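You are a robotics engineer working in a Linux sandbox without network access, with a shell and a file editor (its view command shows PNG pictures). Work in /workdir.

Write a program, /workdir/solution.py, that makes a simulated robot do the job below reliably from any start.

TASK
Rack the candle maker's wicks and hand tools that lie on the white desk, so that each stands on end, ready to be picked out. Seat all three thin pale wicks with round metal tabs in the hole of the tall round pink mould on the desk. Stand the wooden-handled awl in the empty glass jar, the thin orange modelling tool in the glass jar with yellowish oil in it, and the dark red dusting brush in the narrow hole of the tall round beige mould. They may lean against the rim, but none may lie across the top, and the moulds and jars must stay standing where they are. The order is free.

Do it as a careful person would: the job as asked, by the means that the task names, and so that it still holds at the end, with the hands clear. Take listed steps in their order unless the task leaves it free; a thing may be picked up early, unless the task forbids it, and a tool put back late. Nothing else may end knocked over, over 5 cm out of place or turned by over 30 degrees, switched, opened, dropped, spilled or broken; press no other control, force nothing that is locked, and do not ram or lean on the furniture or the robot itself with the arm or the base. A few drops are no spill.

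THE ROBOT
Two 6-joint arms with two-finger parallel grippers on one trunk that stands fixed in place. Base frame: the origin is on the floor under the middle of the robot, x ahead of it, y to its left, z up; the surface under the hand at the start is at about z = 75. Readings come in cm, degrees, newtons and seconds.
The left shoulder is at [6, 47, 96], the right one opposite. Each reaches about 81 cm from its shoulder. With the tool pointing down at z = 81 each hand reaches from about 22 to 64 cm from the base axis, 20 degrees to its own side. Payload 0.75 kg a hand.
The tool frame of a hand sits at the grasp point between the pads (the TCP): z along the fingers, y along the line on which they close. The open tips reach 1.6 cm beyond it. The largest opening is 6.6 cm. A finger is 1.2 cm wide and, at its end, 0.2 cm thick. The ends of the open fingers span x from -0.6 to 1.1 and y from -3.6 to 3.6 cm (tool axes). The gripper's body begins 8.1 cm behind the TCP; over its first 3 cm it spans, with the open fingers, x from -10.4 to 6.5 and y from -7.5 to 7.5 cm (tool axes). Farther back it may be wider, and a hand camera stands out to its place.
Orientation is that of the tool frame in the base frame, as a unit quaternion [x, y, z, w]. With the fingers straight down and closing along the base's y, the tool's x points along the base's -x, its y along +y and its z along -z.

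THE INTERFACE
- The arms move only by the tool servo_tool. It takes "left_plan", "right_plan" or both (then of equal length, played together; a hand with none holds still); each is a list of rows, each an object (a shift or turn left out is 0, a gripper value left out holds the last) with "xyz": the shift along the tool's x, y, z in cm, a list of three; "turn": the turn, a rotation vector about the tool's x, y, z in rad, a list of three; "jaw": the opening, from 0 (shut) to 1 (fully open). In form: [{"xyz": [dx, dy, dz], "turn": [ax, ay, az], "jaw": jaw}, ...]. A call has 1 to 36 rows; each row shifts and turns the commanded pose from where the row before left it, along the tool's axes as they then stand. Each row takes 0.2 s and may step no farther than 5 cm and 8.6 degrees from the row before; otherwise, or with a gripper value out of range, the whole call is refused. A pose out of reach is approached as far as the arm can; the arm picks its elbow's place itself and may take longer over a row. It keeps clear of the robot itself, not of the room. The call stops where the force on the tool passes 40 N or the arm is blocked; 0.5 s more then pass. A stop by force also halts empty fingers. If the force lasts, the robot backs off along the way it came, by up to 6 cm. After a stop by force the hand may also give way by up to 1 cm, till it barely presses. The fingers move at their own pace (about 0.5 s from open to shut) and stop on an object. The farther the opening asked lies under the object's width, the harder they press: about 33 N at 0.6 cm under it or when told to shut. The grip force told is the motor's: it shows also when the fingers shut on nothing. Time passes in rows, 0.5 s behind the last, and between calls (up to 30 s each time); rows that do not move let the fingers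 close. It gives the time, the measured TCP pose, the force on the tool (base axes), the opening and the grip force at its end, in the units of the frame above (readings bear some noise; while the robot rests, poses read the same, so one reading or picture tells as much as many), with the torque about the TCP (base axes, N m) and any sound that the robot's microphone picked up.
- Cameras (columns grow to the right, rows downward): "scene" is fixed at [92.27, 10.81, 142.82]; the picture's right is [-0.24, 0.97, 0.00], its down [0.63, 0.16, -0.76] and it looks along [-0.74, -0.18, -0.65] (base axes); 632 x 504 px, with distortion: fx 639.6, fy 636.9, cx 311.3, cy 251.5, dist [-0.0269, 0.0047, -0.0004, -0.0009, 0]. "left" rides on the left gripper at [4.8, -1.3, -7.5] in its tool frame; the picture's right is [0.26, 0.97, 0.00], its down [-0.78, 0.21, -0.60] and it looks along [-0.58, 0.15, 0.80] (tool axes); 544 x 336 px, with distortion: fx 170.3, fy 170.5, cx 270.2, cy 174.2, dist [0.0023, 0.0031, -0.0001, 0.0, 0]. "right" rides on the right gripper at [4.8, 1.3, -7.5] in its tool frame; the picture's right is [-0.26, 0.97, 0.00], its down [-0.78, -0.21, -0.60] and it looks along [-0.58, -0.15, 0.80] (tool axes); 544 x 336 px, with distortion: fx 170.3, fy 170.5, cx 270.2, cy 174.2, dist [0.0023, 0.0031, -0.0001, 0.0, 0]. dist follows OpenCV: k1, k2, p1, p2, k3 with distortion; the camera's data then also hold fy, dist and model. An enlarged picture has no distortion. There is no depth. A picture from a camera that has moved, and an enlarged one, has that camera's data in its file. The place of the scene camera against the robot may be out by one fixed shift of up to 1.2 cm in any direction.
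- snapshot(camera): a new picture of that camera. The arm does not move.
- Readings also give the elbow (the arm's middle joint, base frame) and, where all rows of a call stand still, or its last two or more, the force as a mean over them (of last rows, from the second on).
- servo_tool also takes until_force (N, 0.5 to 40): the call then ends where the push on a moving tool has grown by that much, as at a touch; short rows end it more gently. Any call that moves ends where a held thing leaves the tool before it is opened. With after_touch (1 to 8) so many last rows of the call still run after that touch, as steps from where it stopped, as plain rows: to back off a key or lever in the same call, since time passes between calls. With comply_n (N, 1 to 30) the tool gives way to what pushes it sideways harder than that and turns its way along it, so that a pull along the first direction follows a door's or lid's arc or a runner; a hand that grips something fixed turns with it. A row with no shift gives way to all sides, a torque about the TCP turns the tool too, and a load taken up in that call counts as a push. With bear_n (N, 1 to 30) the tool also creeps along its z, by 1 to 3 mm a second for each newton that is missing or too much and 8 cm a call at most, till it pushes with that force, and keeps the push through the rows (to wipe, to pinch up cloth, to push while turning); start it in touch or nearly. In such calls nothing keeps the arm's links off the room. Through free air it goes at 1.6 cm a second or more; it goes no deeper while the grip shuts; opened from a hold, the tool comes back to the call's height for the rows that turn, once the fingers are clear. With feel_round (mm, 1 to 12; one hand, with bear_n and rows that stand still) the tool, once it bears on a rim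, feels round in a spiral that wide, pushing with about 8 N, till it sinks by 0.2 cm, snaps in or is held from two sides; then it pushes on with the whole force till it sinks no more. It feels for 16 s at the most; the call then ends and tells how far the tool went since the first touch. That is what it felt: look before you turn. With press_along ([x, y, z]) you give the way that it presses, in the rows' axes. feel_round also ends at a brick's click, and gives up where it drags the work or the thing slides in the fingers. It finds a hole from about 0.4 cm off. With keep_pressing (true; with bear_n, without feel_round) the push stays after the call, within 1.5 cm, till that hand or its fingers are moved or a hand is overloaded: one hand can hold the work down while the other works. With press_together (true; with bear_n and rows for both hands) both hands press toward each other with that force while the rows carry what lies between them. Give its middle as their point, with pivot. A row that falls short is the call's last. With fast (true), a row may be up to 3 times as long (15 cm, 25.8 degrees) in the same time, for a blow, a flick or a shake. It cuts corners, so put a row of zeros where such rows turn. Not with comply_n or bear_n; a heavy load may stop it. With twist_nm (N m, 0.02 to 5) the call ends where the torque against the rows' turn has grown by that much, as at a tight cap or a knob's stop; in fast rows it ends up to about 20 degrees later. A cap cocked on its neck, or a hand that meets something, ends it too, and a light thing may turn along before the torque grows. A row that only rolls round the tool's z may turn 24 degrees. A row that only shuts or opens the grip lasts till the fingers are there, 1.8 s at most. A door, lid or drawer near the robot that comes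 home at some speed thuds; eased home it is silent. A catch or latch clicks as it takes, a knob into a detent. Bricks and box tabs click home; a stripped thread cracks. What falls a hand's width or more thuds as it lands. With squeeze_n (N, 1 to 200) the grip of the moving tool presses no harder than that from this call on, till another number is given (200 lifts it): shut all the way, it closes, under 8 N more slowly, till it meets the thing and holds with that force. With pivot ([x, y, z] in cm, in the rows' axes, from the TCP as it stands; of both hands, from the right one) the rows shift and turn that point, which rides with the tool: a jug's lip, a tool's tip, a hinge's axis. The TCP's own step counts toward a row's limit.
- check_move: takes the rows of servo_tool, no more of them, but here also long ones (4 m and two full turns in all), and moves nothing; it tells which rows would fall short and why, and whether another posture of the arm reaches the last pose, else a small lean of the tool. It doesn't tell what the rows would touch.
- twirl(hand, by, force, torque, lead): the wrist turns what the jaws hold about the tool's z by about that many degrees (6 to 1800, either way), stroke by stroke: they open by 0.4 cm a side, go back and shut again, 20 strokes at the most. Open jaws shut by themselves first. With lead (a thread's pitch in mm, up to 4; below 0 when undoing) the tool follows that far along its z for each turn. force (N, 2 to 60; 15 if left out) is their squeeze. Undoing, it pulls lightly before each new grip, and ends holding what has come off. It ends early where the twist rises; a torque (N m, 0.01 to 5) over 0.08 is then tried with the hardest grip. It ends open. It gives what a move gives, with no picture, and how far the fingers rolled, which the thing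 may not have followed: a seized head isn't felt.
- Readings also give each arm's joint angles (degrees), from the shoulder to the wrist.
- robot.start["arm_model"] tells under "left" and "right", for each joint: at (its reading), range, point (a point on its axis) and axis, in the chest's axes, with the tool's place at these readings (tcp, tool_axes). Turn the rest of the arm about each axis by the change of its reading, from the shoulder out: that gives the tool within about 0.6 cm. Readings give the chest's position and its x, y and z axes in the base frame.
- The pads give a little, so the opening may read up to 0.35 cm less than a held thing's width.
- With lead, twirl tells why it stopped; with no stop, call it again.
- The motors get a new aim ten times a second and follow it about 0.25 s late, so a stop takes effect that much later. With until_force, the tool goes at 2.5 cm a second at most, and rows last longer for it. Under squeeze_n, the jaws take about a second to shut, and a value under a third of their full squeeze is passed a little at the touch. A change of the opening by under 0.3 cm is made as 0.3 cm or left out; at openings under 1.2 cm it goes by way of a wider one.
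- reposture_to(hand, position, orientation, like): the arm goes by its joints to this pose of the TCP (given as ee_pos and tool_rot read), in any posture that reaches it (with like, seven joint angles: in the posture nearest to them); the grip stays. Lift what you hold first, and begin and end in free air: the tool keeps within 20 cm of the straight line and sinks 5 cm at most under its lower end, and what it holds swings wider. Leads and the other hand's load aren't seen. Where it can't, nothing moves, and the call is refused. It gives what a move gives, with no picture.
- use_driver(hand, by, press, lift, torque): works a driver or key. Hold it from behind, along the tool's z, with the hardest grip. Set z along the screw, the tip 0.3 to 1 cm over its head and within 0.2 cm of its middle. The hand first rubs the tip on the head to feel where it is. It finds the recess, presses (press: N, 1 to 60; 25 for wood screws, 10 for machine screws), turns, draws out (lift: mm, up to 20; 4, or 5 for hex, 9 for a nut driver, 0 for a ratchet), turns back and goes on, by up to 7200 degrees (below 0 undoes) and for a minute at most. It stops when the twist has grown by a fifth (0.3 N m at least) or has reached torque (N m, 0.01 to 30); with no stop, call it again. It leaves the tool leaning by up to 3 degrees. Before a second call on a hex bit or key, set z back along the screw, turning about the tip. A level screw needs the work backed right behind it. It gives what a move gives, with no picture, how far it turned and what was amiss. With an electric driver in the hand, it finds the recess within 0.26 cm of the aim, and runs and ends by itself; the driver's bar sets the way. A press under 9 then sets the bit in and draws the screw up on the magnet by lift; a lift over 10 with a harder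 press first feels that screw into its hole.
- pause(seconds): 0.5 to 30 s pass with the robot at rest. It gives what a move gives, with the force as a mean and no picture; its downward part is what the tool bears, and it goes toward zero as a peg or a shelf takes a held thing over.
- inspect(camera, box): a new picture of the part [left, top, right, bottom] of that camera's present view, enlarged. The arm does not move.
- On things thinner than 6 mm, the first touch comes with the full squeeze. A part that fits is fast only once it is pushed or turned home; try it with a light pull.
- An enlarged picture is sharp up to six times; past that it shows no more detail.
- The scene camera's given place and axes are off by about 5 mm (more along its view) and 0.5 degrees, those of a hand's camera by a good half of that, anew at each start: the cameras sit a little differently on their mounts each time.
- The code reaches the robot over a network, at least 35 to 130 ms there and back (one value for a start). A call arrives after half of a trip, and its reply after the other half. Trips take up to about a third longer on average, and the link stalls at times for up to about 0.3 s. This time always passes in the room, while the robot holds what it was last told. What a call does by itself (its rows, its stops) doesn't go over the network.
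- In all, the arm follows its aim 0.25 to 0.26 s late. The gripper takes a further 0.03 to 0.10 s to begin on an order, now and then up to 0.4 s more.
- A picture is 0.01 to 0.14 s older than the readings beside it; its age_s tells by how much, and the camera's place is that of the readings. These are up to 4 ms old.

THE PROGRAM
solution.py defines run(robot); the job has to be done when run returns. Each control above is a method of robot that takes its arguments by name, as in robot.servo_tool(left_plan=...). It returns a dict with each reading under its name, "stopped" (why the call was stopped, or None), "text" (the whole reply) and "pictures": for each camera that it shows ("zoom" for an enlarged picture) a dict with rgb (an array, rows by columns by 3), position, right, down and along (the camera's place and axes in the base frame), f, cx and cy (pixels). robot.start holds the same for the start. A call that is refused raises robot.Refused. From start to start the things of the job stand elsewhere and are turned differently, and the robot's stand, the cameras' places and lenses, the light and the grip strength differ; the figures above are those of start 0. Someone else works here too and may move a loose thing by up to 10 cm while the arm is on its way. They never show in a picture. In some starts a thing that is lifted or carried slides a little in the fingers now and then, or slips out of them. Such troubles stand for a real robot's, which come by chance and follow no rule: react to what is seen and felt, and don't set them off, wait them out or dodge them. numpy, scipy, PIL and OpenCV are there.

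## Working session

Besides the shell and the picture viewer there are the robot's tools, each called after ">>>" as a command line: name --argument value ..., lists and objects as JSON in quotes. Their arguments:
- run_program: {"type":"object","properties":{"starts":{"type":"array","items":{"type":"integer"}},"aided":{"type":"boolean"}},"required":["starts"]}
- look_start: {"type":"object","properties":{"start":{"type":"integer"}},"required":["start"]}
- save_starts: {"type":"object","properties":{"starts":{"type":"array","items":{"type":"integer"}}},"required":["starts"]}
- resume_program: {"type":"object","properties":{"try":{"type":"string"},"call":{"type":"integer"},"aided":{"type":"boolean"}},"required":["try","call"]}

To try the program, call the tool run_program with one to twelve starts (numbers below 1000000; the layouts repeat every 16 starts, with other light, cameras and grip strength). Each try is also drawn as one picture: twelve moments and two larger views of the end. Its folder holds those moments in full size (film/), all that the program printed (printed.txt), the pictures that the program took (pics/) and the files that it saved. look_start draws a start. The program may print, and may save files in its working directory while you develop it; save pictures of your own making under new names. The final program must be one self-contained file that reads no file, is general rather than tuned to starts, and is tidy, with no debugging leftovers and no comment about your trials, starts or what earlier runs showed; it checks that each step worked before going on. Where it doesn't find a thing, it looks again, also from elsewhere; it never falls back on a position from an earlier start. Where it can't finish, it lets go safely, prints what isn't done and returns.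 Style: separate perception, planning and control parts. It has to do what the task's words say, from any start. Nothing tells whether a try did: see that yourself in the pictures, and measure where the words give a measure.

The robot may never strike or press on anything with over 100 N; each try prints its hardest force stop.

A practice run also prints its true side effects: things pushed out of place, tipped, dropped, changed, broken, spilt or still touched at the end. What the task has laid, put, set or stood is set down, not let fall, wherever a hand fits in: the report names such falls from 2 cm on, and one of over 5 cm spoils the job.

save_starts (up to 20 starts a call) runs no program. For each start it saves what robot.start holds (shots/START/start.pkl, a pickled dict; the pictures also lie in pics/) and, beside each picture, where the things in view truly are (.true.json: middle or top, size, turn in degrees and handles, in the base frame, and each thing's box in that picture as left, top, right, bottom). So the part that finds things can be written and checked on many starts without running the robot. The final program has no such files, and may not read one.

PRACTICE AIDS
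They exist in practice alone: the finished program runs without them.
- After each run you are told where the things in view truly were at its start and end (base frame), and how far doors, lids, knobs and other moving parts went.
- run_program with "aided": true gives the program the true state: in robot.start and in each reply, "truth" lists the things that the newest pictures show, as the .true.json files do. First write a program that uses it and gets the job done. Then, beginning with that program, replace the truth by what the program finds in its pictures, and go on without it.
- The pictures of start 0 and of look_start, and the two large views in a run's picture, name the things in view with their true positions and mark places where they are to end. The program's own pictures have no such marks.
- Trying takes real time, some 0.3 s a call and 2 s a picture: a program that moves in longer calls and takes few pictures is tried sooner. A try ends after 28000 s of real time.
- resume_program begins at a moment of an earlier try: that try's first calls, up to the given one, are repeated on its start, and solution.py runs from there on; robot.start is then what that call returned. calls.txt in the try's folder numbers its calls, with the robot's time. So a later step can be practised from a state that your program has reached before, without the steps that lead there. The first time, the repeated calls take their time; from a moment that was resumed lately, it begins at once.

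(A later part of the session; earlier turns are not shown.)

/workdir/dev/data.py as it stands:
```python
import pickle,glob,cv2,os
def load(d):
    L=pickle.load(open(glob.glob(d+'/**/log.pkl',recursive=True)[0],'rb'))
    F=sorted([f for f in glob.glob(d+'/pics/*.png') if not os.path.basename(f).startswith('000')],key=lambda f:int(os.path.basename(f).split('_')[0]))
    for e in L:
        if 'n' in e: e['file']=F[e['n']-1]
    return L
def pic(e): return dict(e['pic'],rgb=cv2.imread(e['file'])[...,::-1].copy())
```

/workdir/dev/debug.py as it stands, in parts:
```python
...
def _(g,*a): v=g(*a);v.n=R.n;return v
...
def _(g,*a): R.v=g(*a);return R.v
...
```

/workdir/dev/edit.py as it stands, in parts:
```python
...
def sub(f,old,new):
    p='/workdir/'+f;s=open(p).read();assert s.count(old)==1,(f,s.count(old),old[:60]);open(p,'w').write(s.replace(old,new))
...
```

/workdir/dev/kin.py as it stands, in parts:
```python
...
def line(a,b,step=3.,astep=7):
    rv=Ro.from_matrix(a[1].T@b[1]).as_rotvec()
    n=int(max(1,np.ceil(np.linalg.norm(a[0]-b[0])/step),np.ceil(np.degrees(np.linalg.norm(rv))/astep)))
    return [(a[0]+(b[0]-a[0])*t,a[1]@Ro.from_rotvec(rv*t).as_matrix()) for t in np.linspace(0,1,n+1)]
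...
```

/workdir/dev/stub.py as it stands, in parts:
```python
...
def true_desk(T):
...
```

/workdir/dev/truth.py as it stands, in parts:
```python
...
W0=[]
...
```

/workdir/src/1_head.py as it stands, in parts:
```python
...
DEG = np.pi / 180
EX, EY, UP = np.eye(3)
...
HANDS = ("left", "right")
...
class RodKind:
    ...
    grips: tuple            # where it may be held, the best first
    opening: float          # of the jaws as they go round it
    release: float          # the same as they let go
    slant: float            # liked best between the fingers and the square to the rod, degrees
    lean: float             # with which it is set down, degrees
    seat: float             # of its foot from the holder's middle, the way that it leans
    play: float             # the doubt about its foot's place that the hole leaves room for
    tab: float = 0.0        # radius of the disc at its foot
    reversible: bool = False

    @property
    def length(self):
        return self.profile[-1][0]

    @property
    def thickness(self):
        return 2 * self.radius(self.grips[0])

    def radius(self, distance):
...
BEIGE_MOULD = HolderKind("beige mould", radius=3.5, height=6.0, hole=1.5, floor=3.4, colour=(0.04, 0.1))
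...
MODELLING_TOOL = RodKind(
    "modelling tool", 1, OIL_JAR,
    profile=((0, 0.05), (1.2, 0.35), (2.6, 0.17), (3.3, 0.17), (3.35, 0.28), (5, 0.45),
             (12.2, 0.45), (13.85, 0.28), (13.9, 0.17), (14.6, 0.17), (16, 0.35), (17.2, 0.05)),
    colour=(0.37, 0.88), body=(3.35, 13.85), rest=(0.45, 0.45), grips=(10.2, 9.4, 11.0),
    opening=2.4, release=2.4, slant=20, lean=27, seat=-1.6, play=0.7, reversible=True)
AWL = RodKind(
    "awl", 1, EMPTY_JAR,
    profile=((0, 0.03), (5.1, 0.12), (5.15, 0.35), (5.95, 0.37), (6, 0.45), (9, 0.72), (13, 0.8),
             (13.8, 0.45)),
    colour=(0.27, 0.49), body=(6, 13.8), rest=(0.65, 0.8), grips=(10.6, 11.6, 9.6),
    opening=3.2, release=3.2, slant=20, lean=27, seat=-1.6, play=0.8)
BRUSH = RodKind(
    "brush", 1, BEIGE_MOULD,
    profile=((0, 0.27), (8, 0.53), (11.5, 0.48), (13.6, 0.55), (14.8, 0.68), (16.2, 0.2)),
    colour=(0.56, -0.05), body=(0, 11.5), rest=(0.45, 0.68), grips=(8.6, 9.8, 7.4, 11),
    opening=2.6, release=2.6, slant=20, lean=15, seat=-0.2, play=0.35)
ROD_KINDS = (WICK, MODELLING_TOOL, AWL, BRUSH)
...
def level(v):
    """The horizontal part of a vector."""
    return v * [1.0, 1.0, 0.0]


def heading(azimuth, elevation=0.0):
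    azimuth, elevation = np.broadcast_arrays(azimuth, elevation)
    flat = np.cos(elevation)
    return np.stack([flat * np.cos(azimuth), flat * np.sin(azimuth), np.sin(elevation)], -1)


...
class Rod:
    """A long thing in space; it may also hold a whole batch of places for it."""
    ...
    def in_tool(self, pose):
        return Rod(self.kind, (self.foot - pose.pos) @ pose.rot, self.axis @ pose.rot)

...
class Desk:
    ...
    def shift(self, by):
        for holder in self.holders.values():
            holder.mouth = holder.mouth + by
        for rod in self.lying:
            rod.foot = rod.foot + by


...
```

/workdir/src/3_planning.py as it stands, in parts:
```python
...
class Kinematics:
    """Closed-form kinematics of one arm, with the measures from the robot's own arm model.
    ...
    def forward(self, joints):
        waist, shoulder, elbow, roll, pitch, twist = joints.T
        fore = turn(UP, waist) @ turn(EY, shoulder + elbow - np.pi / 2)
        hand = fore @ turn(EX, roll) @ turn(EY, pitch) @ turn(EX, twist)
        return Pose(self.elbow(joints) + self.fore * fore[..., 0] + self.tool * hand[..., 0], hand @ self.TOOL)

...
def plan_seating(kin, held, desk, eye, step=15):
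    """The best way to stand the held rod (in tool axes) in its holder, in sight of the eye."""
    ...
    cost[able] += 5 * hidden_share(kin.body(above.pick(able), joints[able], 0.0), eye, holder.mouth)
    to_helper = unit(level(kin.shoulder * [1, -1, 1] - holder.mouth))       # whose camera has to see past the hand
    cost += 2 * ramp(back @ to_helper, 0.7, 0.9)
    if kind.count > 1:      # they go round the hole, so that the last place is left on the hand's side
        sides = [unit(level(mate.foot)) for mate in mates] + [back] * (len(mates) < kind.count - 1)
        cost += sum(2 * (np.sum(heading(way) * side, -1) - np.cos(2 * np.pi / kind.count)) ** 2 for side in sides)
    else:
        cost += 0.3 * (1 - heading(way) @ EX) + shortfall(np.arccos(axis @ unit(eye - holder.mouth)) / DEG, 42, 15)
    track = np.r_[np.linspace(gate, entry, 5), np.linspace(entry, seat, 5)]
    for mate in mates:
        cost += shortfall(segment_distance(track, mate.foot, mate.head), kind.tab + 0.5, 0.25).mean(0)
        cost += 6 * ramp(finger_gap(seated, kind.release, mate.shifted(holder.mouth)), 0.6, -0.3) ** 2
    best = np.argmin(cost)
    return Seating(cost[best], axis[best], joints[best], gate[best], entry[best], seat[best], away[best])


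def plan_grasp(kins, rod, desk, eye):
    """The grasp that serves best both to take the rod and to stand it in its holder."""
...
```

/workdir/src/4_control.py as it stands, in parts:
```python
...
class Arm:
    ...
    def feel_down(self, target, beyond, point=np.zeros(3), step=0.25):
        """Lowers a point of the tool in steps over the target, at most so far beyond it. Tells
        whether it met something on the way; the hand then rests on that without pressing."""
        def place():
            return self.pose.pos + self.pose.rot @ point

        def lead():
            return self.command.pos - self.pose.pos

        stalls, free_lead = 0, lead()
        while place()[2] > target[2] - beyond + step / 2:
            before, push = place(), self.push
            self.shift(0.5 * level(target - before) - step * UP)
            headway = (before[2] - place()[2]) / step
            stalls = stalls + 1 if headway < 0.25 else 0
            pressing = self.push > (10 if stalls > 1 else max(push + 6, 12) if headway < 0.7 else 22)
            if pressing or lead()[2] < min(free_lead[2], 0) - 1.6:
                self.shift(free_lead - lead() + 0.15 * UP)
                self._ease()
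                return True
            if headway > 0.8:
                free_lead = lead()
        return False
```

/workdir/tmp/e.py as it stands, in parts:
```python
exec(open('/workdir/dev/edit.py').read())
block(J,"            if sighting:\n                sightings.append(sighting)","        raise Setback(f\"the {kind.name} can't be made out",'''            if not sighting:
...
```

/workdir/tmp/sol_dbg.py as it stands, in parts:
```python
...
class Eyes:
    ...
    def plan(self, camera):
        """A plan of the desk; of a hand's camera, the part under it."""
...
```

```bash
cd /workdir; head -c 29000 src/5_job.py
```

```text
# ======================================================================================
# The job
# ======================================================================================

ROUNDS, SEATING_TRIES = 22, 5
FAIR_COST = 8.0             # a rod whose grasp costs more waits for the others
LOOKOUTS = ((36, 36), (50, 22), (34, 12), (46, -2))     # for the left hand; the right one's are opposite


class Job:
    """Surveys the desk, racks one rod, checks it, and begins again."""

    def __init__(self, robot):
        self.arms = {hand: Arm(robot, hand) for hand in HANDS}
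        self.eyes = Eyes(robot)
        self.desk = Desk()
        self.rests = {hand: plan_rest(arm.kin, self.eyes.scene.place) for hand, arm in self.arms.items()}
        self.held = None        # the rod that is being carried, in its hand's tool axes
        self.misses = 0         # picks that have failed in a row

    # Getting about

    def other(self, arm):
        return next(each for each in self.arms.values() if each is not arm)

    def go_to(self, arm, joints, held=None):
        start = arm.commanded_joints()
        if np.abs(start - joints).max() > 0.5 * DEG:
            way = plan_transit(arm.kin, start, joints, arm.gap, self.desk, self.other(arm).body(), held)
            if way is None:
                raise Setback(f"the {arm.hand} arm has no free way")
            arm.travel(way)

    def rest(self, *arms, held=None):
        """Parks the arms; one that is hindered first draws up and toward its place."""
        for arm in arms:
            goal = self.rests[arm.hand]
            for _ in range(3):
                with contextlib.suppress(Setback):
                    self.go_to(arm, goal, held)
                    break
                for way in (UP, unit(level(arm.kin.forward(goal).pos - arm.pose.pos))):
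                    with contextlib.suppress(Setback):
                        arm.shift(4 * way)

    @staticmethod
    @contextlib.contextmanager
    def trying(arm, joints):
        """Marks the posture as one to shun if the step fails."""
        try:
            yield
        except Setback as setback:
            if not isinstance(setback, Surprise):
                arm.kin.snags.append(joints)
            raise

    def watch(self, arm, target, eyes=(), **options):
        """Points the hand's camera at the target."""
        joints = plan_viewpoint(arm.kin, target, self.desk, self.other(arm).body(), eyes, **options)
        if joints is None:
            raise Setback(f"the {arm.hand} hand finds no place to look from")
        with self.trying(arm, joints):
            arm.set_jaws(FULL_OPENING)
            self.go_to(arm, joints)

    def anchor(self, by):
        """Shifts all that is known, and the scene camera with it, to agree with the working hand."""
        self.desk.shift(by)
        self.eyes.scene.place = self.eyes.scene.place + by

    # Finding things

    def take_in(self, camera):
        """Adds what the camera shows to what has been seen in this survey, lined up by the holders."""
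        plan = self.eyes.plan(camera)
        holders = find_holders(plan, self.desk)
        offsets = [self.desk.holders[kind].mouth - holders[kind].mouth for kind in filter(self.sees, holders)]
        off = np.median([each for each in offsets if np.linalg.norm(each) < 6] or [np.zeros(3)], 0)
        self.desk.holders.update({kind: holders[kind].shifted(off) for kind in holders if not self.sees(kind)})
        rods = find_rods(plan.but(place=plan.place + off), self.desk)
        if camera != "scene":       # it places a rod less truly, so it has to see it better to count
            rods = clearest(self.desk.lying + [replace(rod, score=rod.score - 0.15) for rod in rods], self.desk, 3.5)
        self.desk.lying = rods

    def check_neighbours(self, arm):
        """Makes sure that the holders round the hand haven't been moved, as far as the scene camera sees them."""
        eye = self.eyes.scene.place
        for holder in self.desk.holders.values():
            near = holder.score and np.linalg.norm(level(holder.mouth - arm.pose.pos)) < 22
            if (near and all(sight_gap(each.body(), eye, holder.at(3)) > 6 for each in self.arms.values())
                    and not self.eyes.holder("scene", holder, [holder.mouth])):
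                raise Surprise(f"the {holder.kind.name} is not where it was seen")

    def sees(self, holder_kind):
        return holder_kind in self.desk.holders and self.desk.holders[holder_kind].score > 0

    def survey(self, arms):
        """Looks at the desk anew: with the scene camera, and then, for as long as the caller asks
        for more, with the arms' cameras from over each part of it."""
        self.desk.lying = []
        for holder in self.desk.holders.values():
            holder.score = 0.0
        self.take_in("scene")
        if len(self.desk.holders) == len(HOLDER_KINDS):
            yield
        for arm in arms:
            for x, y in LOOKOUTS:
                with contextlib.suppress(Setback):
                    self.watch(arm, np.array([x, y if arm.hand == "left" else -y, DESK_Z]), steepness=69)
                    self.take_in(arm.hand)
            self.rest(arm)
        yield

    def next_grasp(self):
        """The grasp for the next rod, or None, and whether a kind that was due went without one."""
        kins, best, passed_over = [arm.kin for arm in self.arms.values()], None, False
        for kind in self.desk.wanted():
            rods = [rod for rod in self.desk.lying if rod.kind is kind and self.sees(kind.holder)]
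            grasp = None
            for grasp in filter(None, (plan_grasp(kins, rod, self.desk, self.eyes.scene.place) for rod in rods)):
                if grasp.cost < FAIR_COST:
                    return grasp, passed_over
                if not best or grasp.cost < best.cost:
                    best = grasp
            passed_over |= not grasp
        return best, passed_over

    def choose(self):
        """The grasp for the next rod, or None. If a rod is amiss, or after several misses, every
        camera has its say first."""
        grasp = None
        for _ in self.survey(self.arms.values()):
            grasp, passed_over = self.next_grasp()
            if not passed_over and self.misses < 3:
                break
        return grasp

    def recount(self, kind, most):
        """Looks how many of the kind, so many at most, stand in its holder: from more sides, if they
        are fewer than expected."""
        holder, known = self.desk.holders[kind.holder], self.desk.mates(kind)
        arm = self.arms["left" if holder.mouth[1] > 0 else "right"]
        top = holder.at(kind.length - 1) + 0.25 * kind.length * np.array([EX, -EX, EY, -EY])
        views, eyes = [], []
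        for look in range(5):
            if look:
                self.watch(arm, holder.mouth, eyes, steepness=48)
            view = self.eyes.holder(arm.hand if look else "scene", holder, top)
            if look or view:
                eyes.append(arm.eye if look else view.place)
            views += [view] if view else []
            if len(views) > 1:
                found = find_standing(views, kind, holder, known, most)
                if len(found) >= len(known) or look == 4:
                    self.desk.racked = [rod for rod in self.desk.racked if rod.kind is not kind]
                    self.desk.racked += [rod.shifted(-holder.mouth) for rod in found]
                    break
        self.rest(arm)

    # Picking up and putting back

    def hover(self, arm, grasp):
        """Brings the open hand over the rod, and gives the rod as the hand's camera shows it."""
        rod = grasp.rod
        self.go_to(arm, grasp.joints)
        arm.set_jaws(FULL_OPENING)
        for _ in range(3):
            before, rod = rod, self.eyes.lying(arm.hand, rod, 4.0)
            if not rod:
                self.desk.blanks.append(before.middle)
                break
            off = level(rod.middle - before.middle)
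            self.anchor(off)
            if np.linalg.norm(off) > 2.0 + 0.5 * self.misses:
                break
            arm.move(grasp_pose(rod, grasp.style).shifted(hover_offset(rod, grasp.style)))
            if np.linalg.norm(off) < 1.0:
                if self.misses < 2:
                    self.check_neighbours(arm)
                return rod
        raise (Setback if self.misses > 1 else Surprise)(f"the {grasp.rod.kind.name} is not where it was seen")

    def pick(self, arm, grasp):
        """Pinches the rod. Gives the pose in which it was taken."""
        rod = self.hover(arm, grasp)
        kind, pose = rod.kind, grasp_pose(rod, grasp.style)
        arm.set_jaws(kind.opening)
        try:
            arm.move(pose.shifted(2.2 * UP))
            arm.settle(pose.pos + 2.0 * UP, within=0.25, tries=1)
            near = self.eyes.lying(arm.hand, rod, 1.2)
            if not near:
                raise Setback(f"the {kind.name} is not seen under the fingers")
            along = unit(level(rod.axis))       # from so near, its ends may be out of sight
            rod = near.shifted(along * (along @ (rod.middle - near.middle)))
            pose = grasp_pose(rod, grasp.style)
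            arm.shift(pose.pos + 0.9 * UP - arm.pose.pos, step=0.6)
            if not arm.feel_down(pose.pos, 1.8):
                raise Setback("the fingers did not meet the desk")
            taken = arm.pose
            held = rod.shifted((taken.pos[2] - pose.pos[2]) * UP).in_tool(taken)
            arm.set_jaws(0.0, wait=1)
            if not arm.holding:
                raise Setback(f"the jaws missed the {kind.name}")
        except Setback:
            with contextlib.suppress(Setback):
                arm.set_jaws(kind.opening)
            arm.shift(HOVER * UP)
            raise
        self.held = Rod(kind, held.foot * [1, 0, 1], unit(held.axis * [1, 0, 1]))
        self.desk.lying.remove(min(self.desk.lying, key=lambda lying: np.linalg.norm(lying.middle - rod.middle)))
        return taken

    def put_back(self, arm, taken):
        """Lays the held rod down where it was taken."""
        over = arm.kin.inverse(taken.shifted(LIFT * UP), 1)
        try:
            self.go_to(arm, over, self.held)
        except Setback:
            arm.reposture(over)
        with contextlib.suppress(Setback):      # if it meets something early, it rests on that
            arm.move(taken.shifted(2.0 * UP))
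            arm.feel_down(taken.pos + 0.2 * UP, 0.0)
        arm.set_jaws(self.held.kind.opening, wait=1)
        self.held = None
        arm.shift(HOVER * UP)

    # Standing it in its holder

    def measure(self, arm, wary, rough):
        """Finds the held rod against its holder, from as many sides as it takes. If wary, it breaks
        off when the scene camera loses sight of the holder, which may have been moved."""
        kind, helper = self.held.kind, self.other(arm)
        if not arm.holding:
            raise Surprise(f"the {kind.name} has left the fingers")
        holder, expected = self.desk.holders[kind.holder], self.held.in_base(arm.pose)
        by_tab = kind.tab and not rough
        rod, sightings, eyes = expected, [], []
        for look in range(4):
            if look > (0 if rough else 1):
                self.watch(helper, holder.mouth, eyes, axis=expected.axis)
            points = [rod.foot] if by_tab else [rod.foot, rod.at(kind.body[1] - 2)]
            view = self.eyes.holder(helper.hand if look else "scene", holder, points)
            if wary and not look and not view:
                raise Setback(f"the {holder.kind.name} is no longer seen in its place")
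            if by_tab:
                sighting = view and sight_tab(view, rod)
            else:
                sighting = view and sight_rod(view.without(self.desk.standing()), rod,
                                              3.0 if rough else 1.2, 0.05 if look else 0.01)
            if look or sighting:
                eyes.append(helper.eye if look else view.place)
            if not sighting:
                continue
            for others in [sightings] + [[each] for each in sightings]:     # a wrong one may be left out
                fused, doubt = fuse([*others, sighting], expected)
                if others and doubt < (1.0 if rough else kind.play):
                    off = level(expected.at(kind.grips[0]) - fused.at(kind.grips[0]))
                    self.anchor(off)
                    self.held = fused.shifted(off).in_tool(arm.pose)
                    return
                rod = fused if np.isfinite(doubt) else rod
            sightings.append(sighting)
        raise Setback(f"the {kind.name} can't be made out over the {holder.kind.name}")

    def present(self, arm, plan, foot):
        """Brings the held rod upright as planned, with its foot at that place from the holder's mouth."""
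        target = self.desk.holders[self.held.kind.holder].mouth + foot
        pose = arm.pose
        change = turn_between(pose.rot @ self.held.axis, plan.axis)
        arm.shift(target - change @ pose.rot @ self.held.foot - pose.pos, change @ arm.command.rot, step=0.7)
        arm.settle(target, self.held.foot)

    def seat(self, arm, wary):
        """Stands the held rod in its holder and lets go."""
        kind = self.held.kind
        holder = self.desk.holders[kind.holder]
        plan = plan_seating(arm.kin, self.held, self.desk, self.eyes.scene.place)
        if not plan:
            raise Setback(f"the {arm.hand} hand finds no way to the {holder.kind.name}")

        def foot():
            return self.held.in_base(arm.pose).foot - holder.mouth

        with self.trying(arm, plan.joints):
            self.go_to(arm, plan.joints, self.held)
            if wary:
                self.check_neighbours(arm)
            self.measure(arm, wary, rough=True)
            if self.held.in_base(arm.pose).axis @ plan.axis < np.cos(10 * DEG):
                raise Surprise(f"the {kind.name} has turned in the fingers")
            self.present(arm, plan, plan.gate)
            try:
                for _ in range(3):
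                    self.present(arm, plan, plan.entry)
                    self.measure(arm, wary, rough=False)
                    if np.linalg.norm(level(foot() - plan.entry)) < 0.25 * holder.kind.hole:
                        break
                else:
                    raise Setback(f"the {kind.name} does not come to rest over the hole")
                self.rest(self.other(arm))
                arm.settle(holder.mouth + plan.entry, self.held.foot)
                arm.feel_down(holder.mouth + plan.seat, 0.0, self.held.foot, step=0.5)
                if foot()[2] > plan.seat[2] + 1.3:
                    raise Setback(f"the {kind.name} caught on its way in")
            except Setback:
                arm.shift((plan.gate[2] - foot()[2]) * UP, step=1.0)
                raise
        self.desk.racked.append(self.held.in_base(arm.pose).shifted(-holder.mouth))
        self.held = None
        arm.set_jaws(kind.release, wait=2)
        arm.shift(BACK_OFF * plan.away, step=1.0)

    def rack(self, grasp):
        """Takes a rod to its holder. If it won't go in, it is laid down again."""
        arm, kind = self.arms[grasp.hand], grasp.rod.kind
        helper, racked = self.other(arm), len(self.desk.mates(kind))
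        self.misses += 1
        with self.trying(arm, grasp.joints):
            taken = self.pick(arm, grasp)
        self.misses, wary = 0, True
        for attempt in range(SEATING_TRIES + 2):
            try:
                if not attempt:
                    arm.shift(LIFT * UP + max(30 - taken.pos[0], 0) * EX)
                else:
                    self.rest(helper)
                    self.rest(arm, held=self.held)
                    before = self.desk.holders[kind.holder].mouth
                    any(self.sees(kind.holder) for _ in self.survey([helper]))
                    wary = np.linalg.norm(self.desk.holders[kind.holder].mouth - before) > 0.5
                if attempt < SEATING_TRIES and self.sees(kind.holder):
                    self.seat(arm, wary)
                else:
                    arm.kin.snags.append(grasp.joints)
                    self.put_back(arm, taken)
            except Setback as setback:
                print(f"Trying again: {setback}")
                self.held = self.held if arm.holding else None
            if not self.held:
                break
        self.rest(helper, arm)
        self.recount(kind, racked + 1)

    # The whole

    def confirm(self):
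        """Looks anew at all that stands in the holders."""
        for _ in self.survey(self.arms.values()):
            if all(map(self.sees, HOLDER_KINDS)):
                break
        for kind in ROD_KINDS:
            if kind.holder in self.desk.holders:
                self.recount(kind, kind.count - sum(rod.kind is kind for rod in self.desk.lying))

    def run(self):
        confirmed = False
        for _ in range(ROUNDS):
            self.rest(*self.arms.values())
            try:
                grasp = self.desk.wanted() and self.choose()
                if grasp:
                    confirmed = False
                    self.rack(grasp)
                elif confirmed:
                    break
                else:
                    self.confirm()
                    confirmed = True
            except Setback as setback:
                print(f"Trying again: {setback}")
        self.rest(*self.arms.values())
        for kind in self.desk.wanted():
            print(f"Not done: {self.desk.missing(kind)} {kind.name} not seen standing in the {kind.holder.name}.")
        if not self.desk.wanted():
            print("All wicks and tools stand in their holders.")


def run(robot):
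    Job(robot).run()
```

```bash
cd /workdir; cp -r src src_bak8; cat dev/edit.py; cat dev/build.sh; ls dev; grep -n "feel_down" -r src dev/*.py | head -20
```

```text
import re
def sub(f,old,new):
    p='/workdir/'+f;s=open(p).read();assert s.count(old)==1,(f,s.count(old),old[:60]);open(p,'w').write(s.replace(old,new))
def block(f,start,end,new):
    p='/workdir/'+f;s=open(p).read();assert s.count(start)==1,(f,s.count(start),start);a=s.index(start);b=s.index(end,a+len(start)) if end else len(s);open(p,'w').write(s[:a]+new+s[b:])
H,P,N,C,J,D='src/1_head.py','src/2_perception.py','src/3_planning.py','src/4_control.py','src/5_job.py','dev/debug.py'
cd /workdir
python - <<'P'
parts=[open('src/'+f).read().strip('\n') for f in ('1_head.py','2_perception.py','3_planning.py','4_control.py','5_job.py')]
open('solution.py','w').write('\n\n\n'.join(parts)+'\n')
P
[ "$1" = final ] || cat dev/debug.py >> solution.py
python -c "exec(open('solution.py').read())"
aided.sh
build.sh
data.py
debug.py
edit.py
exp.py
feeltest.py
fg.py
kin.py
lib.py
mont.py
picktest.py
pinkend.py
plantest.py
probe.py
probe2.py
rig.py
see.py
show.py
stub.py
t1.py
t_aim.py
t_check.py
t_clip.py
t_close.py
t_cmp.py
t_crop.py
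t_expo.py
t_false.py
t_gain.py
t_gain2.py
t_gain3.py
t_held.py
t_moved.py
t_pin.py
t_stand.py
t_survey.py
t_wick.py
t_width.py
tri.py
truth.py
truthfit.py
src/5_job.py:198:            if not arm.feel_down(pose.pos, 1.8):
src/5_job.py:223:            arm.feel_down(taken.pos + 0.2 * UP, 0.0)
src/5_job.py:303:                arm.feel_down(holder.mouth + plan.seat, 0.0, self.held.foot, step=0.5)
src/4_control.py:158:    def feel_down(self, target, beyond, point=np.zeros(3), step=0.25):
dev/debug.py:120:@wrap(Arm,'feel_down')
dev/feeltest.py:14:        try: arm.shift(pose.pos+(0.9+0.05*i)*UP-arm.pose.pos,step=0.6);arm.feel_down(pose.pos,1.8)
dev/picktest.py:18:            arm.shift(pose.pos+0.9*UP-arm.pose.pos,step=0.6);arm.feel_down(pose.pos,1.8);z=arm.pose.pos[2]
```

```bash
cd /workdir; cat dev/lib.py | head -80; ls shots | wc -l; grep -n "brush" runs/061_start713/out.txt | head -40
```

```text
import sys,time,glob;sys.path.insert(0,'/workdir/dev')
from data import *
exec(compile(''.join(open('/workdir/'+f).read() for f in ['src/1_head.py','dev/truth.py','src/2_perception.py','src/3_planning.py','src/4_control.py']),'all','exec'))
def sheet(ims,cols,out,w=None):
    ims=[np.clip(i,0,255).astype(np.uint8) for i in ims];ims=[np.dstack([i]*3) if i.ndim==2 else i for i in ims]
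    if w: ims=[cv2.resize(i,(w,i.shape[0]*w//i.shape[1]),interpolation=cv2.INTER_AREA) for i in ims]
    H=max(i.shape[0] for i in ims);W=max(i.shape[1] for i in ims);R=-(-len(ims)//cols);o=np.zeros((R*H,cols*W,3),np.uint8)
    for k,i in enumerate(ims): o[k//cols*H:k//cols*H+i.shape[0],k%cols*W:k%cols*W+i.shape[1]]=i
    cv2.imwrite(out,o[...,::-1])
def label(im,t,y=22,s=0.7):
    im=np.ascontiguousarray(np.clip(im,0,255).astype(np.uint8));cv2.putText(im,str(t),(4,y),0,s,(255,0,0),2);return im
def wide_tint(d,cam):
    import json
    f='%s/pics/000_%s'%(d,cam)
    p=json.load(open(f+'.json'));p=p.get('camera',p) if isinstance(p.get('camera'),dict) else p
    return View.of(dict(p,rgb=cv2.imread(f+'.png')[...,::-1])).tint
def centre(r): return r.at(r.kind.length/2)
def draw_rod(im,v,r,c=(0,0,255)):
    s=np.linspace(0,r.kind.length,40);side=unit(np.cross(r.axis,r.foot-v.place));R=r.kind.radius(s)[:,None]+(0.15 if r.kind.tab else 0)
    P=v.project(np.r_[r.at(s)+R*side,(r.at(s)-R*side)[::-1]]);cv2.polylines(im,[np.int32(P*16)],True,c,1,cv2.LINE_AA,4)
    P=v.project(arc(r.foot[None],side[None],np.cross(side,r.axis)[None],r.kind.tab or .1,np.arange(0,360,20))[0]);cv2.polylines(im,[np.int32(P*16)],True,(0,200,0),1,cv2.LINE_AA,4)
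def draw_holder(im,v,h,c=(0,0,255)):
    for r,z in((h.kind.hole,0),(h.kind.radius,0),(h.kind.radius,h.kind.height)):
        P=v.project(h.mouth-z*UP+r*heading(np.arange(0,360,10)*DEG))
        for p in P: cv2.circle(im,tuple(np.int32(p*16)),12,c,-1,cv2.LINE_AA,4)
KINDS={k.name:k for k in ROD_KINDS+HOLDER_KINDS}
def thing(x): return x if not isinstance(x,(list,tuple)) else Rod(KINDS[x[1]],x[2],x[3]) if len(x) and isinstance(x[0],str) and x[0]=='rod' else Holder(KINDS[x[1]],x[2]) if len(x) and isinstance(x[0],str) else [thing(y) for y in x]
def log(run):
    d=glob.glob('/workdir/runs/'+run)[0];L=pickle.load(open(d+'/log.pkl','rb'))
    F=sorted([f for f in glob.glob(d+'/pics/*.png') if not os.path.basename(f).startswith('000')],key=lambda f:int(os.path.basename(f).split('_')[0]))
    for e in L: e['F']=F;e['run']=os.path.basename(d)
    return L
def view_of(e):
    import json
    if isinstance(e['n'],tuple):
        T=[]
        for f in e['F'][e['n'][0]-1:e['n'][1]]:
            if 'zoom' not in f: continue
            p=json.load(open(f[:-4]+'.json'));p=p['camera'] if isinstance(p.get('camera'),dict) else p
            T.append(View.of(dict(p,rgb=cv2.imread(f)[...,::-1]),e['tint']).but(place=e['place']))
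        return plan_view(T,DESK_SPOTS.min(0)[:2]-6,DESK_SPOTS.max(0)[:2]+6)
    return View(cv2.imread(e['F'][e['n']-1])[...,::-1].astype(np.float32),e['place'],e['matrix'],e['tint'])
136
89: 287 c373 RACK brush [ 32.82 -35.86  75.53] 0.5 right [ 8.6  1.  18.   0. ] [ 13.  12. 123.  15.  59.  36.]
183:Not done: 1 brush not seen standing in the beige mould.
```

```bash
cd /workdir; sed -n 89,135p runs/061_start713/out.txt | cut -c1-220; sed -n 100,135p dev/debug.py; cat dev/plantest.py | head -40
```

```text
 287 c373 RACK brush [ 32.82 -35.86  75.53] 0.5 right [ 8.6  1.  18.   0. ] [ 13.  12. 123.  15.  59.  36.]
 293 c378   close 1.00 [0.48 0.11] 9.5
 297 c384   close 0.95 [-0.38 -0.13] 0.3
 305 c394   ease 1 5.5 2.6 0.01
 305 c394   feel True [ 0.02 -0.06 -0.17]
 306 c395   jaws 2.6 -> 0.86
 308 c396   seating 0.0 [ 42.  20. 107.  98. -34. -72.] [-0.2 -0.  -2.6] away [-0.94  0.    0.33]
 312 c399 REPOSTURE
 314 c402     nb beige mould s 0.77 0.1 r0
 314 c403     held 0.88 [-0.03 -1.4  -1.99] pin s 0.84 0.1 r0
 318 c410     held 0.67 [ 0.29  0.55 -0.92] pin l 0.99 0.7 r-2
 318 c410   measured rough [-0.35 -2.28  0.78] doubt 0.20 mis 0.6 tilt 16.8 
 324 c415     held 0.89 [-0.22  0.07 -0.39] pin s 0.94 0.1 r0
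 324 c419     held 0.63 [ 0.07 -0.09  0.32] pin l 0.99 1.2 r-4
 324 c419   measured fine [-0.08 -0.3   0.87] doubt 0.19 mis 0.1 tilt 15.1 
 336 c432   feel False [-0.04  0.02 -0.03]
 337 c433   jaws 0.86 -> 2.57
 342 c437 REPOSTURE
 348 c447   standing 0/1 views 2
 355 c454   standing 0/1 views 3
 363 c461   standing 0/1 views 4
 370 c468   standing 0/1 views 5
 376 c482 survey scene p 0.97 [40.7 26.8] b 0.92 [ 50.2 -17.1] j 0.86 [51.6 14.7] e 0.91 [44.1  1.6] | b 0.94 [ 57. -14.] w 0.78 [27. 31.]
 383 c494 survey left p 0.97 [40.7 26.8] b 0.92 [ 50.2 -17.1] j 0.86 [51.6 14.7] e 0.91 [44.1  1.6] | b 0.94 [ 57. -14.] w 0.78 [27. 31.]
 388 c509 survey left p 0.97 [40.7 26.8] b 0.92 [ 50.2 -17.1] j 0.86 [51.6 14.7] e 0.91 [44.1  1.6] | b 0.94 [ 57. -14.] w 0.78 [27. 31.]
 393 c524 survey left p 0.97 [40.7 26.8] b 0.92 [ 50.2 -17.1] j 0.86 [51.6 14.7] e 0.91 [44.1  1.6] | b 0.94 [ 57. -14.] w 0.78 [27. 31.]
 399 c539 survey left p 0.97 [40.7 26.8] b 0.92 [ 50.2 -17.1] j 0.86 [51.6 14.7] e 0.91 [44.1  1.6] | b 0.94 [ 57. -14.] w 0.78 [27. 31.]
 407 c555 survey right p 0.97 [40.7 26.8] b 0.92 [ 50.2 -17.1] j 0.86 [51.6 14.7] e 0.91 [44.1  1.6] | b 0.94 [ 57. -14.] w 0.78 [27. 31.]
 412 c570 survey right p 0.97 [40.7 26.8] b 0.92 [ 50.2 -17.1] j 0.86 [51.6 14.7] e 0.91 [44.1  1.6] | b 0.94 [ 57. -14.] w 0.78 [27. 31.]
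 417 c585 survey right p 0.97 [40.7 26.8] b 0.92 [ 50.2 -17.1] j 0.86 [51.6 14.7] e 0.91 [44.1  1.6] | b 0.94 [ 57. -14.] w 0.78 [27. 31.]
 424 c604 survey right p 0.97 [40.7 26.8] b 0.92 [ 50.2 -17.1] j 0.86 [51.6 14.7] e 0.91 [44.1  1.6] | b 0.94 [ 57. -14.] w 0.78 [27. 31.]
 430 c606 RACK wick [26.62 31.18 75.32] 11.1 left [7.8 1.  0.  0. ] [-38.  -1. 138.   0.  43. 142.]
 436 c611   close 0.80 [ 0.24 -3.46] 2.2
Trying again: the wick is not where it was seen
 442 c625 survey scene p 0.97 [41.  23.3] b 0.92 [ 50.4 -20.5] j 0.86 [51.8 11.3] e 0.91 [44.4 -1.8] | b 0.95 [ 58. -18.] w 0.77 [27. 28.]
 449 c637 survey left p 0.97 [41.  23.3] b 0.92 [ 50.4 -20.5] j 0.86 [51.8 11.3] e 0.91 [44.4 -1.8] | b 0.95 [ 58. -18.] w 0.77 [27. 28.]
 454 c652 survey left p 0.97 [41.  23.3] b 0.92 [ 50.4 -20.5] j 0.86 [51.8 11.3] e 0.91 [44.4 -1.8] | b 0.95 [ 58. -18.] w 0.77 [27. 28.]
 459 c667 survey left p 0.97 [41.  23.3] b 0.92 [ 50.4 -20.5] j 0.86 [51.8 11.3] e 0.91 [44.4 -1.8] | b 0.95 [ 58. -18.] w 0.77 [27. 28.]
 466 c686 survey left p 0.97 [41.  23.3] b 0.92 [ 50.4 -20.5] j 0.86 [51.8 11.3] e 0.91 [44.4 -1.8] | b 0.95 [ 58. -18.] w 0.77 [27. 28.]
 475 c702 survey right p 0.97 [41.  23.3] b 0.92 [ 50.4 -20.5] j 0.86 [51.8 11.3] e 0.91 [44.4 -1.8] | b 0.95 [ 58. -18.] w 0.77 [27. 28.]
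 480 c717 survey right p 0.97 [41.  23.3] b 0.92 [ 50.4 -20.5] j 0.86 [51.8 11.3] e 0.91 [44.4 -1.8] | b 0.95 [ 58. -18.] w 0.77 [27. 28.]
 486 c732 survey right p 0.97 [41.  23.3] b 0.92 [ 50.4 -20.5] j 0.86 [51.8 11.3] e 0.91 [44.4 -1.8] | b 0.95 [ 58. -18.] w 0.77 [27. 28.]
 490 c747 survey right p 0.97 [41.  23.3] b 0.92 [ 50.4 -20.5] j 0.86 [51.8 11.3] e 0.91 [44.4 -1.8] | b 0.95 [ 58. -18.] w 0.77 [27. 28.]
 495 c749 RACK wick [26.85 27.71 75.32] 11.0 left [7.8 1.  0.  0. ] [-43.   3. 133.   0.  44. 136.]
 502 c754   close 0.59 [0.26 0.  ] 2.3
 505 c759   close 0.57 [1.05 0.23] -0.0
 511 c766   ease 1 5.7 1.5 0.01
@wrap(Job,'take_in')
def _(g,s,cam):
    g(s,cam);d=s.desk;save('plan',R.v,d.lying+d.standing(),d.holders.values(),cam)
    L('survey',cam,*['%s %.2f %s'%(k.name[0],h.score,h.mouth[:2].round(1)) for k,h in d.holders.items()],'|',*['%s %.2f %s'%(r.kind.name[0],r.score,r.middle[:2].round()) for r in d.lying])
@wrap(Job,'rack')
def _(g,s,x): L('RACK',x.rod.kind.name,x.rod.middle,'%.1f'%x.cost,x.hand,x.style,(x.joints/DEG).round());g(s,x)
@wrap(None,'plan_seating')
def _(g,*a,**k):
    p=g(*a,**k)
    if p and not k: L('  seating %.1f'%p.cost,(p.joints/DEG).round(),p.seat,'away',p.away)
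    return p
@wrap(None,'plan_transit')
def _(g,kin,start,goal,opening,desk,other,held=None):
    J=g(kin,start,goal,opening,desk,other,held)
    if J is None: print('NOWAY c%d'%R.c,kin.hand,(start/DEG).round(),(goal/DEG).round(),bool(held));R.log.append(dict(tag='noway',c=R.c,args=(kin.hand,start,goal,opening,plain(list(desk.holders.values())),plain(desk.lying),plain(desk.racked),other,held and plain(held))));return J
    P=kin.forward(J);b=kin.body(P,J,opening);room=clearance(b,desk);ap=balls_apart(b,other);hr=9
    if held:
        stem=held.at(np.linspace(0,held.kind.length,8));hr=clearance((P.pos[:,None]+stem@np.swapaxes(P.rot,1,2),np.full(8,0.6)),desk).min()
    if room.min()<0.5 or ap<2 or hr<0.8: L('  TIGHT',kin.hand,'%.1f %.1f %.1f apart %.1f held %.1f'%(room[0],room.min(),room[-1],ap,hr))
    return J
@wrap(Arm,'feel_down')
def _(g,s,target,beyond,point=np.zeros(3),step=0.25):
    m=g(s,target,beyond,point,step);L('  feel',m,s.pose.pos+s.pose.rot@point-target);return m
@wrap(Arm,'_ease')
def _(g,s):
    a,z,c=s.push,s.pose.pos[2],R.c;g(s);L('  ease',R.c-c,a,s.push,'%.2f'%(s.pose.pos[2]-z))
@wrap(Arm,'set_jaws')
def _(g,s,o,wait=0):
    b=s.gap;g(s,o,wait)
    if wait: L('  jaws',b,'->',s.gap)
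def run(robot):
    global R
    R=Rec(robot);t=_time.process_time()
    with open('out.txt','w') as f, contextlib.redirect_stdout(f):
        try: Job(R).run()
        except Exception: print('CRASH',traceback.format_exc())
import sys,json,time;sys.path.insert(0,'.')
from solution import *
for i in map(int,sys.argv[1:]):
    s=pickle.load(open(f'shots/{i}/start.pkl','rb'));T=json.load(open(f'shots/{i}/pics/000_scene.true.json'))['things']
    d=true_desk(T);K={h:Kinematics(s,h) for h in HANDS};eye=s['pictures']['scene']['position']
    t=time.time();rest={h:plan_rest(K[h],eye) for h in HANDS};print('==',i,[K[h].forward(rest[h]).pos for h in HANDS],[round(np.linalg.norm(K[h].forward(K[h].from_reading(s[h+'_joint angles'])).pos-s[h+'_ee_pos']),2) for h in HANDS],round(time.time()-t,1))
    for rod in sorted(d.lying,key=lambda r:ROD_KINDS.index(r.kind)):
        t=time.time();g=plan_grasp(K.values(),rod,d,eye)
        if not g: print(rod.kind.name,'NONE');continue
        d.lying.remove(rod);held=g.rod.in_tool(g.pose);k=K[g.hand];o=K['left' if g.hand=='right' else 'right']
        p=plan_seating(k,held,d,eye);h=d.holders[rod.kind.holder]
        v=plan_viewpoint(o,h.mouth+3*UP,d,k.body(k.forward(p.joints),p.joints,1),[eye]);vp=o.forward(v);cam=vp.pos+vp.rot@o.camera
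        print(rod.kind.name[:5],g.hand,round(g.cost,1),g.style,'seat',round(p.cost,1),(p.joints/DEG).round(),'view',(v/DEG).round(),round(np.degrees(np.arccos(unit(cam-h.mouth)@unit(eye-h.mouth)))),round(time.time()-t,1))
        d.racked.append(Rod(rod.kind,p.seat,p.rot@held.axis))
```

```bash
cd /workdir; diff -r src src_bak8 && echo same; python - <<'E'
exec(open('/workdir/dev/edit.py').read())
sub(H,'''    reversible: bool = False
''','''    reversible: bool = False
    top_heavy: bool = False     # it may vault out of its shallow hole if it swings freely against the rim
''')
sub(H,'opening=2.6, release=2.6, slant=20, lean=15, seat=-0.2, play=0.35)','opening=2.6, release=5.6, slant=20, lean=23, seat=-0.7, play=0.35, top_heavy=True)')
sub(N,'''    track = np.r_[np.linspace(gate, entry, 5)''','''    if kind.top_heavy:      # it leans on one finger, which lowers it to the rim as the jaws open
        cost += 10 * (1 - np.abs(rot[:, 2, 1]) / np.sin(kind.lean * DEG))
    track = np.r_[np.linspace(gate, entry, 5)''')
sub(C,'''    def feel_down(self, target, beyond, point=np.zeros(3), step=0.25):
        """Lowers a point of the tool in steps over the target, at most so far beyond it. Tells
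        whether it met something on the way; the hand then rests on that without pressing."""''','''    def feel_down(self, target, beyond, point=np.zeros(3), step=0.25, line=UP):
        """Lowers a point of the tool in steps down a line through the target, at most so far beyond it.
        Tells whether it met something on the way; the hand then rests on that without pressing."""''')
sub(C,'''            self.shift(0.5 * level(target - before) - step * UP)''','''            on_line = target + (before - target)[2] * line / line[2]
            self.shift(0.5 * (on_line - before) - step * line / line[2])''')
sub(J,'self.held.foot, step=0.5)','self.held.foot, 0.5, plan.entry - plan.seat)')
sub(D,'''def _(g,s,target,beyond,point=np.zeros(3),step=0.25):
    m=g(s,target,beyond,point,step);''','''def _(g,s,target,beyond,point=np.zeros(3),step=0.25,line=UP):
    m=g(s,target,beyond,point,step,line);''')
E
cat dev/truth.py | head -40
```

```text
same
import pickle
np.set_printoptions(precision=2,suppress=True,linewidth=200)
NAMES={'tabbed wick':WICK,'wooden awl':AWL,'orange modelling tool':MODELLING_TOOL,'dusting brush':BRUSH}
W0=[]
def true_desk(T):
    d=Desk();jars=sorted([o for o in T if o['name']=='empty candle jar'],key=lambda o:o['centre'][1])
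    for o in T:
        c=np.array(o['centre'])
        k={'tall pink tulip mould':PINK_MOULD,'tall rosebud mould':BEIGE_MOULD}.get(o['name'])
        if o['name']=='empty candle jar': k=OIL_JAR if EMPTY_JAR in d.holders else EMPTY_JAR
        if k: d.holders[k]=Holder(k,np.r_[c[:2],75+k.height])
        k=NAMES.get(o['name'])
        if k and 74<c[2]<77:
            u=heading(o['yaw']*DEG)
            if k is AWL: u=-u
            if k is WICK:
                u=heading((o['yaw']+90)*DEG);u=u*np.sign(u[0])*(1 if c[2]>75.35 else -1)
            if len(W0)<3: W0.append((c,u))
            else: u=u*np.sign(u@min(W0,key=lambda w:np.linalg.norm(w[0]-c))[1])
            d.lying.append(lying_rod(k,c+u*(np.mean(k.body)-k.length/2),u))
    return d
```

```bash
cd /workdir; ls shots | tr '\n' ' ' | cut -c1-300; cat > dev/t_brush.py <<'E'
from lib import *
import json
for i in range(500,516):
    W0.clear()
    s=pickle.load(open(f'/workdir/shots/{i}/start.pkl','rb'));T=json.load(open(f'/workdir/shots/{i}/pics/000_scene.true.json'))['things']
    d=true_desk(T);K={h:Kinematics(s,h) for h in HANDS};eye=np.array(s['pictures']['scene']['position'])
    rods=[r for r in d.lying if r.kind is BRUSH]
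    if not rods or len(d.holders)<4: print(i,'none');continue
    d.lying=rods;rod=rods[0]
    d.racked=[Rod(k,-2.6*EX-6*UP,heading(0,52*DEG)) for k in (AWL,MODELLING_TOOL)]
    g=plan_grasp(K.values(),rod,d,eye)
    if not g: print(i,'NONE');continue
    d.lying=[];held=g.rod.in_tool(g.pose);k=K[g.hand];p=plan_seating(k,held,d,eye);rot=k.forward(p.joints).rot
    print(i%16,g.hand,'%.1f'%g.cost,g.style,'seat %.1f'%p.cost,(p.joints/DEG).round(),'align %.2f'%(abs(rot[2,1])/np.sin(BRUSH.lean*DEG)),'axis',p.axis,'fingers',rot[:,2],d.holders[BEIGE_MOULD].mouth[:2].round())
E
cd dev; python t_brush.py
```

```text
0 1 10 11 12 13 14 15 2 3 4 403 5 500 501 502 503 504 505 506 507 508 509 510 511 512 513 514 515 516 517 518 519 520 521 522 523 524 525 526 527 528 529 530 531 532 533 534 535 536 537 538 539 540 541 542 543 544 545 546 547 548 549 550 551 552 553 554 555 556 557 558 559 560 561 562 563 564 565 56
4 right 1.1 [ 8.6  1.  18.   0. ] seat 0.3 [ 67.  33.  98. -87.  67. 104.] align 1.00 axis [0.   0.39 0.92] fingers [ 0.95 -0.13 -0.3 ] [ 43. -13.]
5 right 1.1 [ 8.6  1.  25.   0. ] seat 0.5 [  57.   33.   93. -101.   34.   95.] align 1.00 axis [-0.2   0.34  0.92] fingers [ 0.86  0.3  -0.4 ] [51. -6.]
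6 right 0.5 [ 8.6  1.  18.   0. ] seat 0.1 [  25.   27.  110.  116.   46. -116.] align 1.00 axis [ 0.34 -0.2   0.92] fingers [ 0.36  0.88 -0.3 ] [ 46. -10.]
7 right 0.6 [ 8.6  1.  18.   0. ] seat 0.1 [  25.   29.  106.  114.   45. -113.] align 1.00 axis [ 0.34 -0.2   0.92] fingers [ 0.36  0.88 -0.3 ] [48. -9.]
8 right 1.0 [ 8.6  1.  18.  -5. ] seat 0.3 [ 62.  37.  90. -88.  63.  99.] align 1.00 axis [0.   0.39 0.92] fingers [ 0.95 -0.12 -0.3 ] [ 48. -12.]
9 right 0.5 [ 8.6  1.  18.   0. ] seat 0.2 [ 22.  18. 127. -23. -39.  38.] align 1.00 axis [ 0.2  -0.34  0.92] fingers [ 0.76  0.58 -0.3 ] [ 50. -19.]
10 right 0.5 [ 8.6  1.  18.   0. ] seat 0.1 [  20.   33.   97.  106.   47. -106.] align 1.00 axis [ 0.34 -0.2   0.92] fingers [ 0.36  0.88 -0.3 ] [ 52. -11.]
11 right 1.2 [ 8.6  1.  10.   0. ] seat 0.5 [ 38.  27. 117.  17. -46. -33.] align 1.00 axis [-0.2   0.34  0.92] fingers [ 0.89  0.43 -0.17] [ 55. -19.]
12 right 1.3 [ 8.6  1.  18.   0. ] seat 0.3 [ 64.  28. 107. -90.  65. 108.] align 1.00 axis [0.   0.39 0.92] fingers [ 0.95 -0.13 -0.3 ] [ 44. -17.]
13 right 0.8 [ 8.6  1.  18.   0. ] seat 0.0 [  15.   25.  113.  107.   53. -114.] align 1.00 axis [ 0.34 -0.2   0.92] fingers [ 0.36  0.88 -0.3 ] [ 48. -17.]
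14 right 0.9 [ 8.6  1.  18.   0. ] seat 0.3 [ 42.  25. 113.  54. -42. -10.] align 1.00 axis [-0.   -0.39  0.92] fingers [ 0.95  0.13 -0.3 ] [ 54. -15.]
15 right 1.0 [ 8.6  1.  18.   0. ] seat 0.3 [ 47.  22. 120.  57. -46.  -9.] align 1.00 axis [-0.   -0.39  0.92] fingers [ 0.95  0.13 -0.3 ] [ 50. -15.]
0 right 2.0 [ 8.6  1.  10.  -5. ] seat 0.1 [   4.   25.  121.  110.   65. -125.] align 1.00 axis [ 0.34 -0.2   0.92] fingers [ 0.43  0.89 -0.17] [ 47. -24.]
1 right 0.7 [ 8.6  1.  25.   0. ] seat 0.0 [  17.   29.  100.   75.   71. -100.] align 1.00 axis [0.39 0.   0.92] fingers [-0.17  0.9  -0.4 ] [ 40. -16.]
2 right 1.2 [ 8.6 -1.  18.   0. ] seat 0.3 [ 60.  26. 114. -95.  63. -67.] align 1.00 axis [0.   0.39 0.92] fingers [ 0.95 -0.13 -0.3 ] [ 45. -20.]
3 right 1.1 [ 8.6  1.  18.   0. ] seat 0.3 [ 65.  34.  96. -88.  66. 103.] align 1.00 axis [0.   0.39 0.92] fingers [ 0.95 -0.13 -0.3 ] [ 45. -13.]
```

```bash
cd /workdir; sh dev/build.sh; awk 'length>120' src/*.py | wc -l
```

```text
0
```

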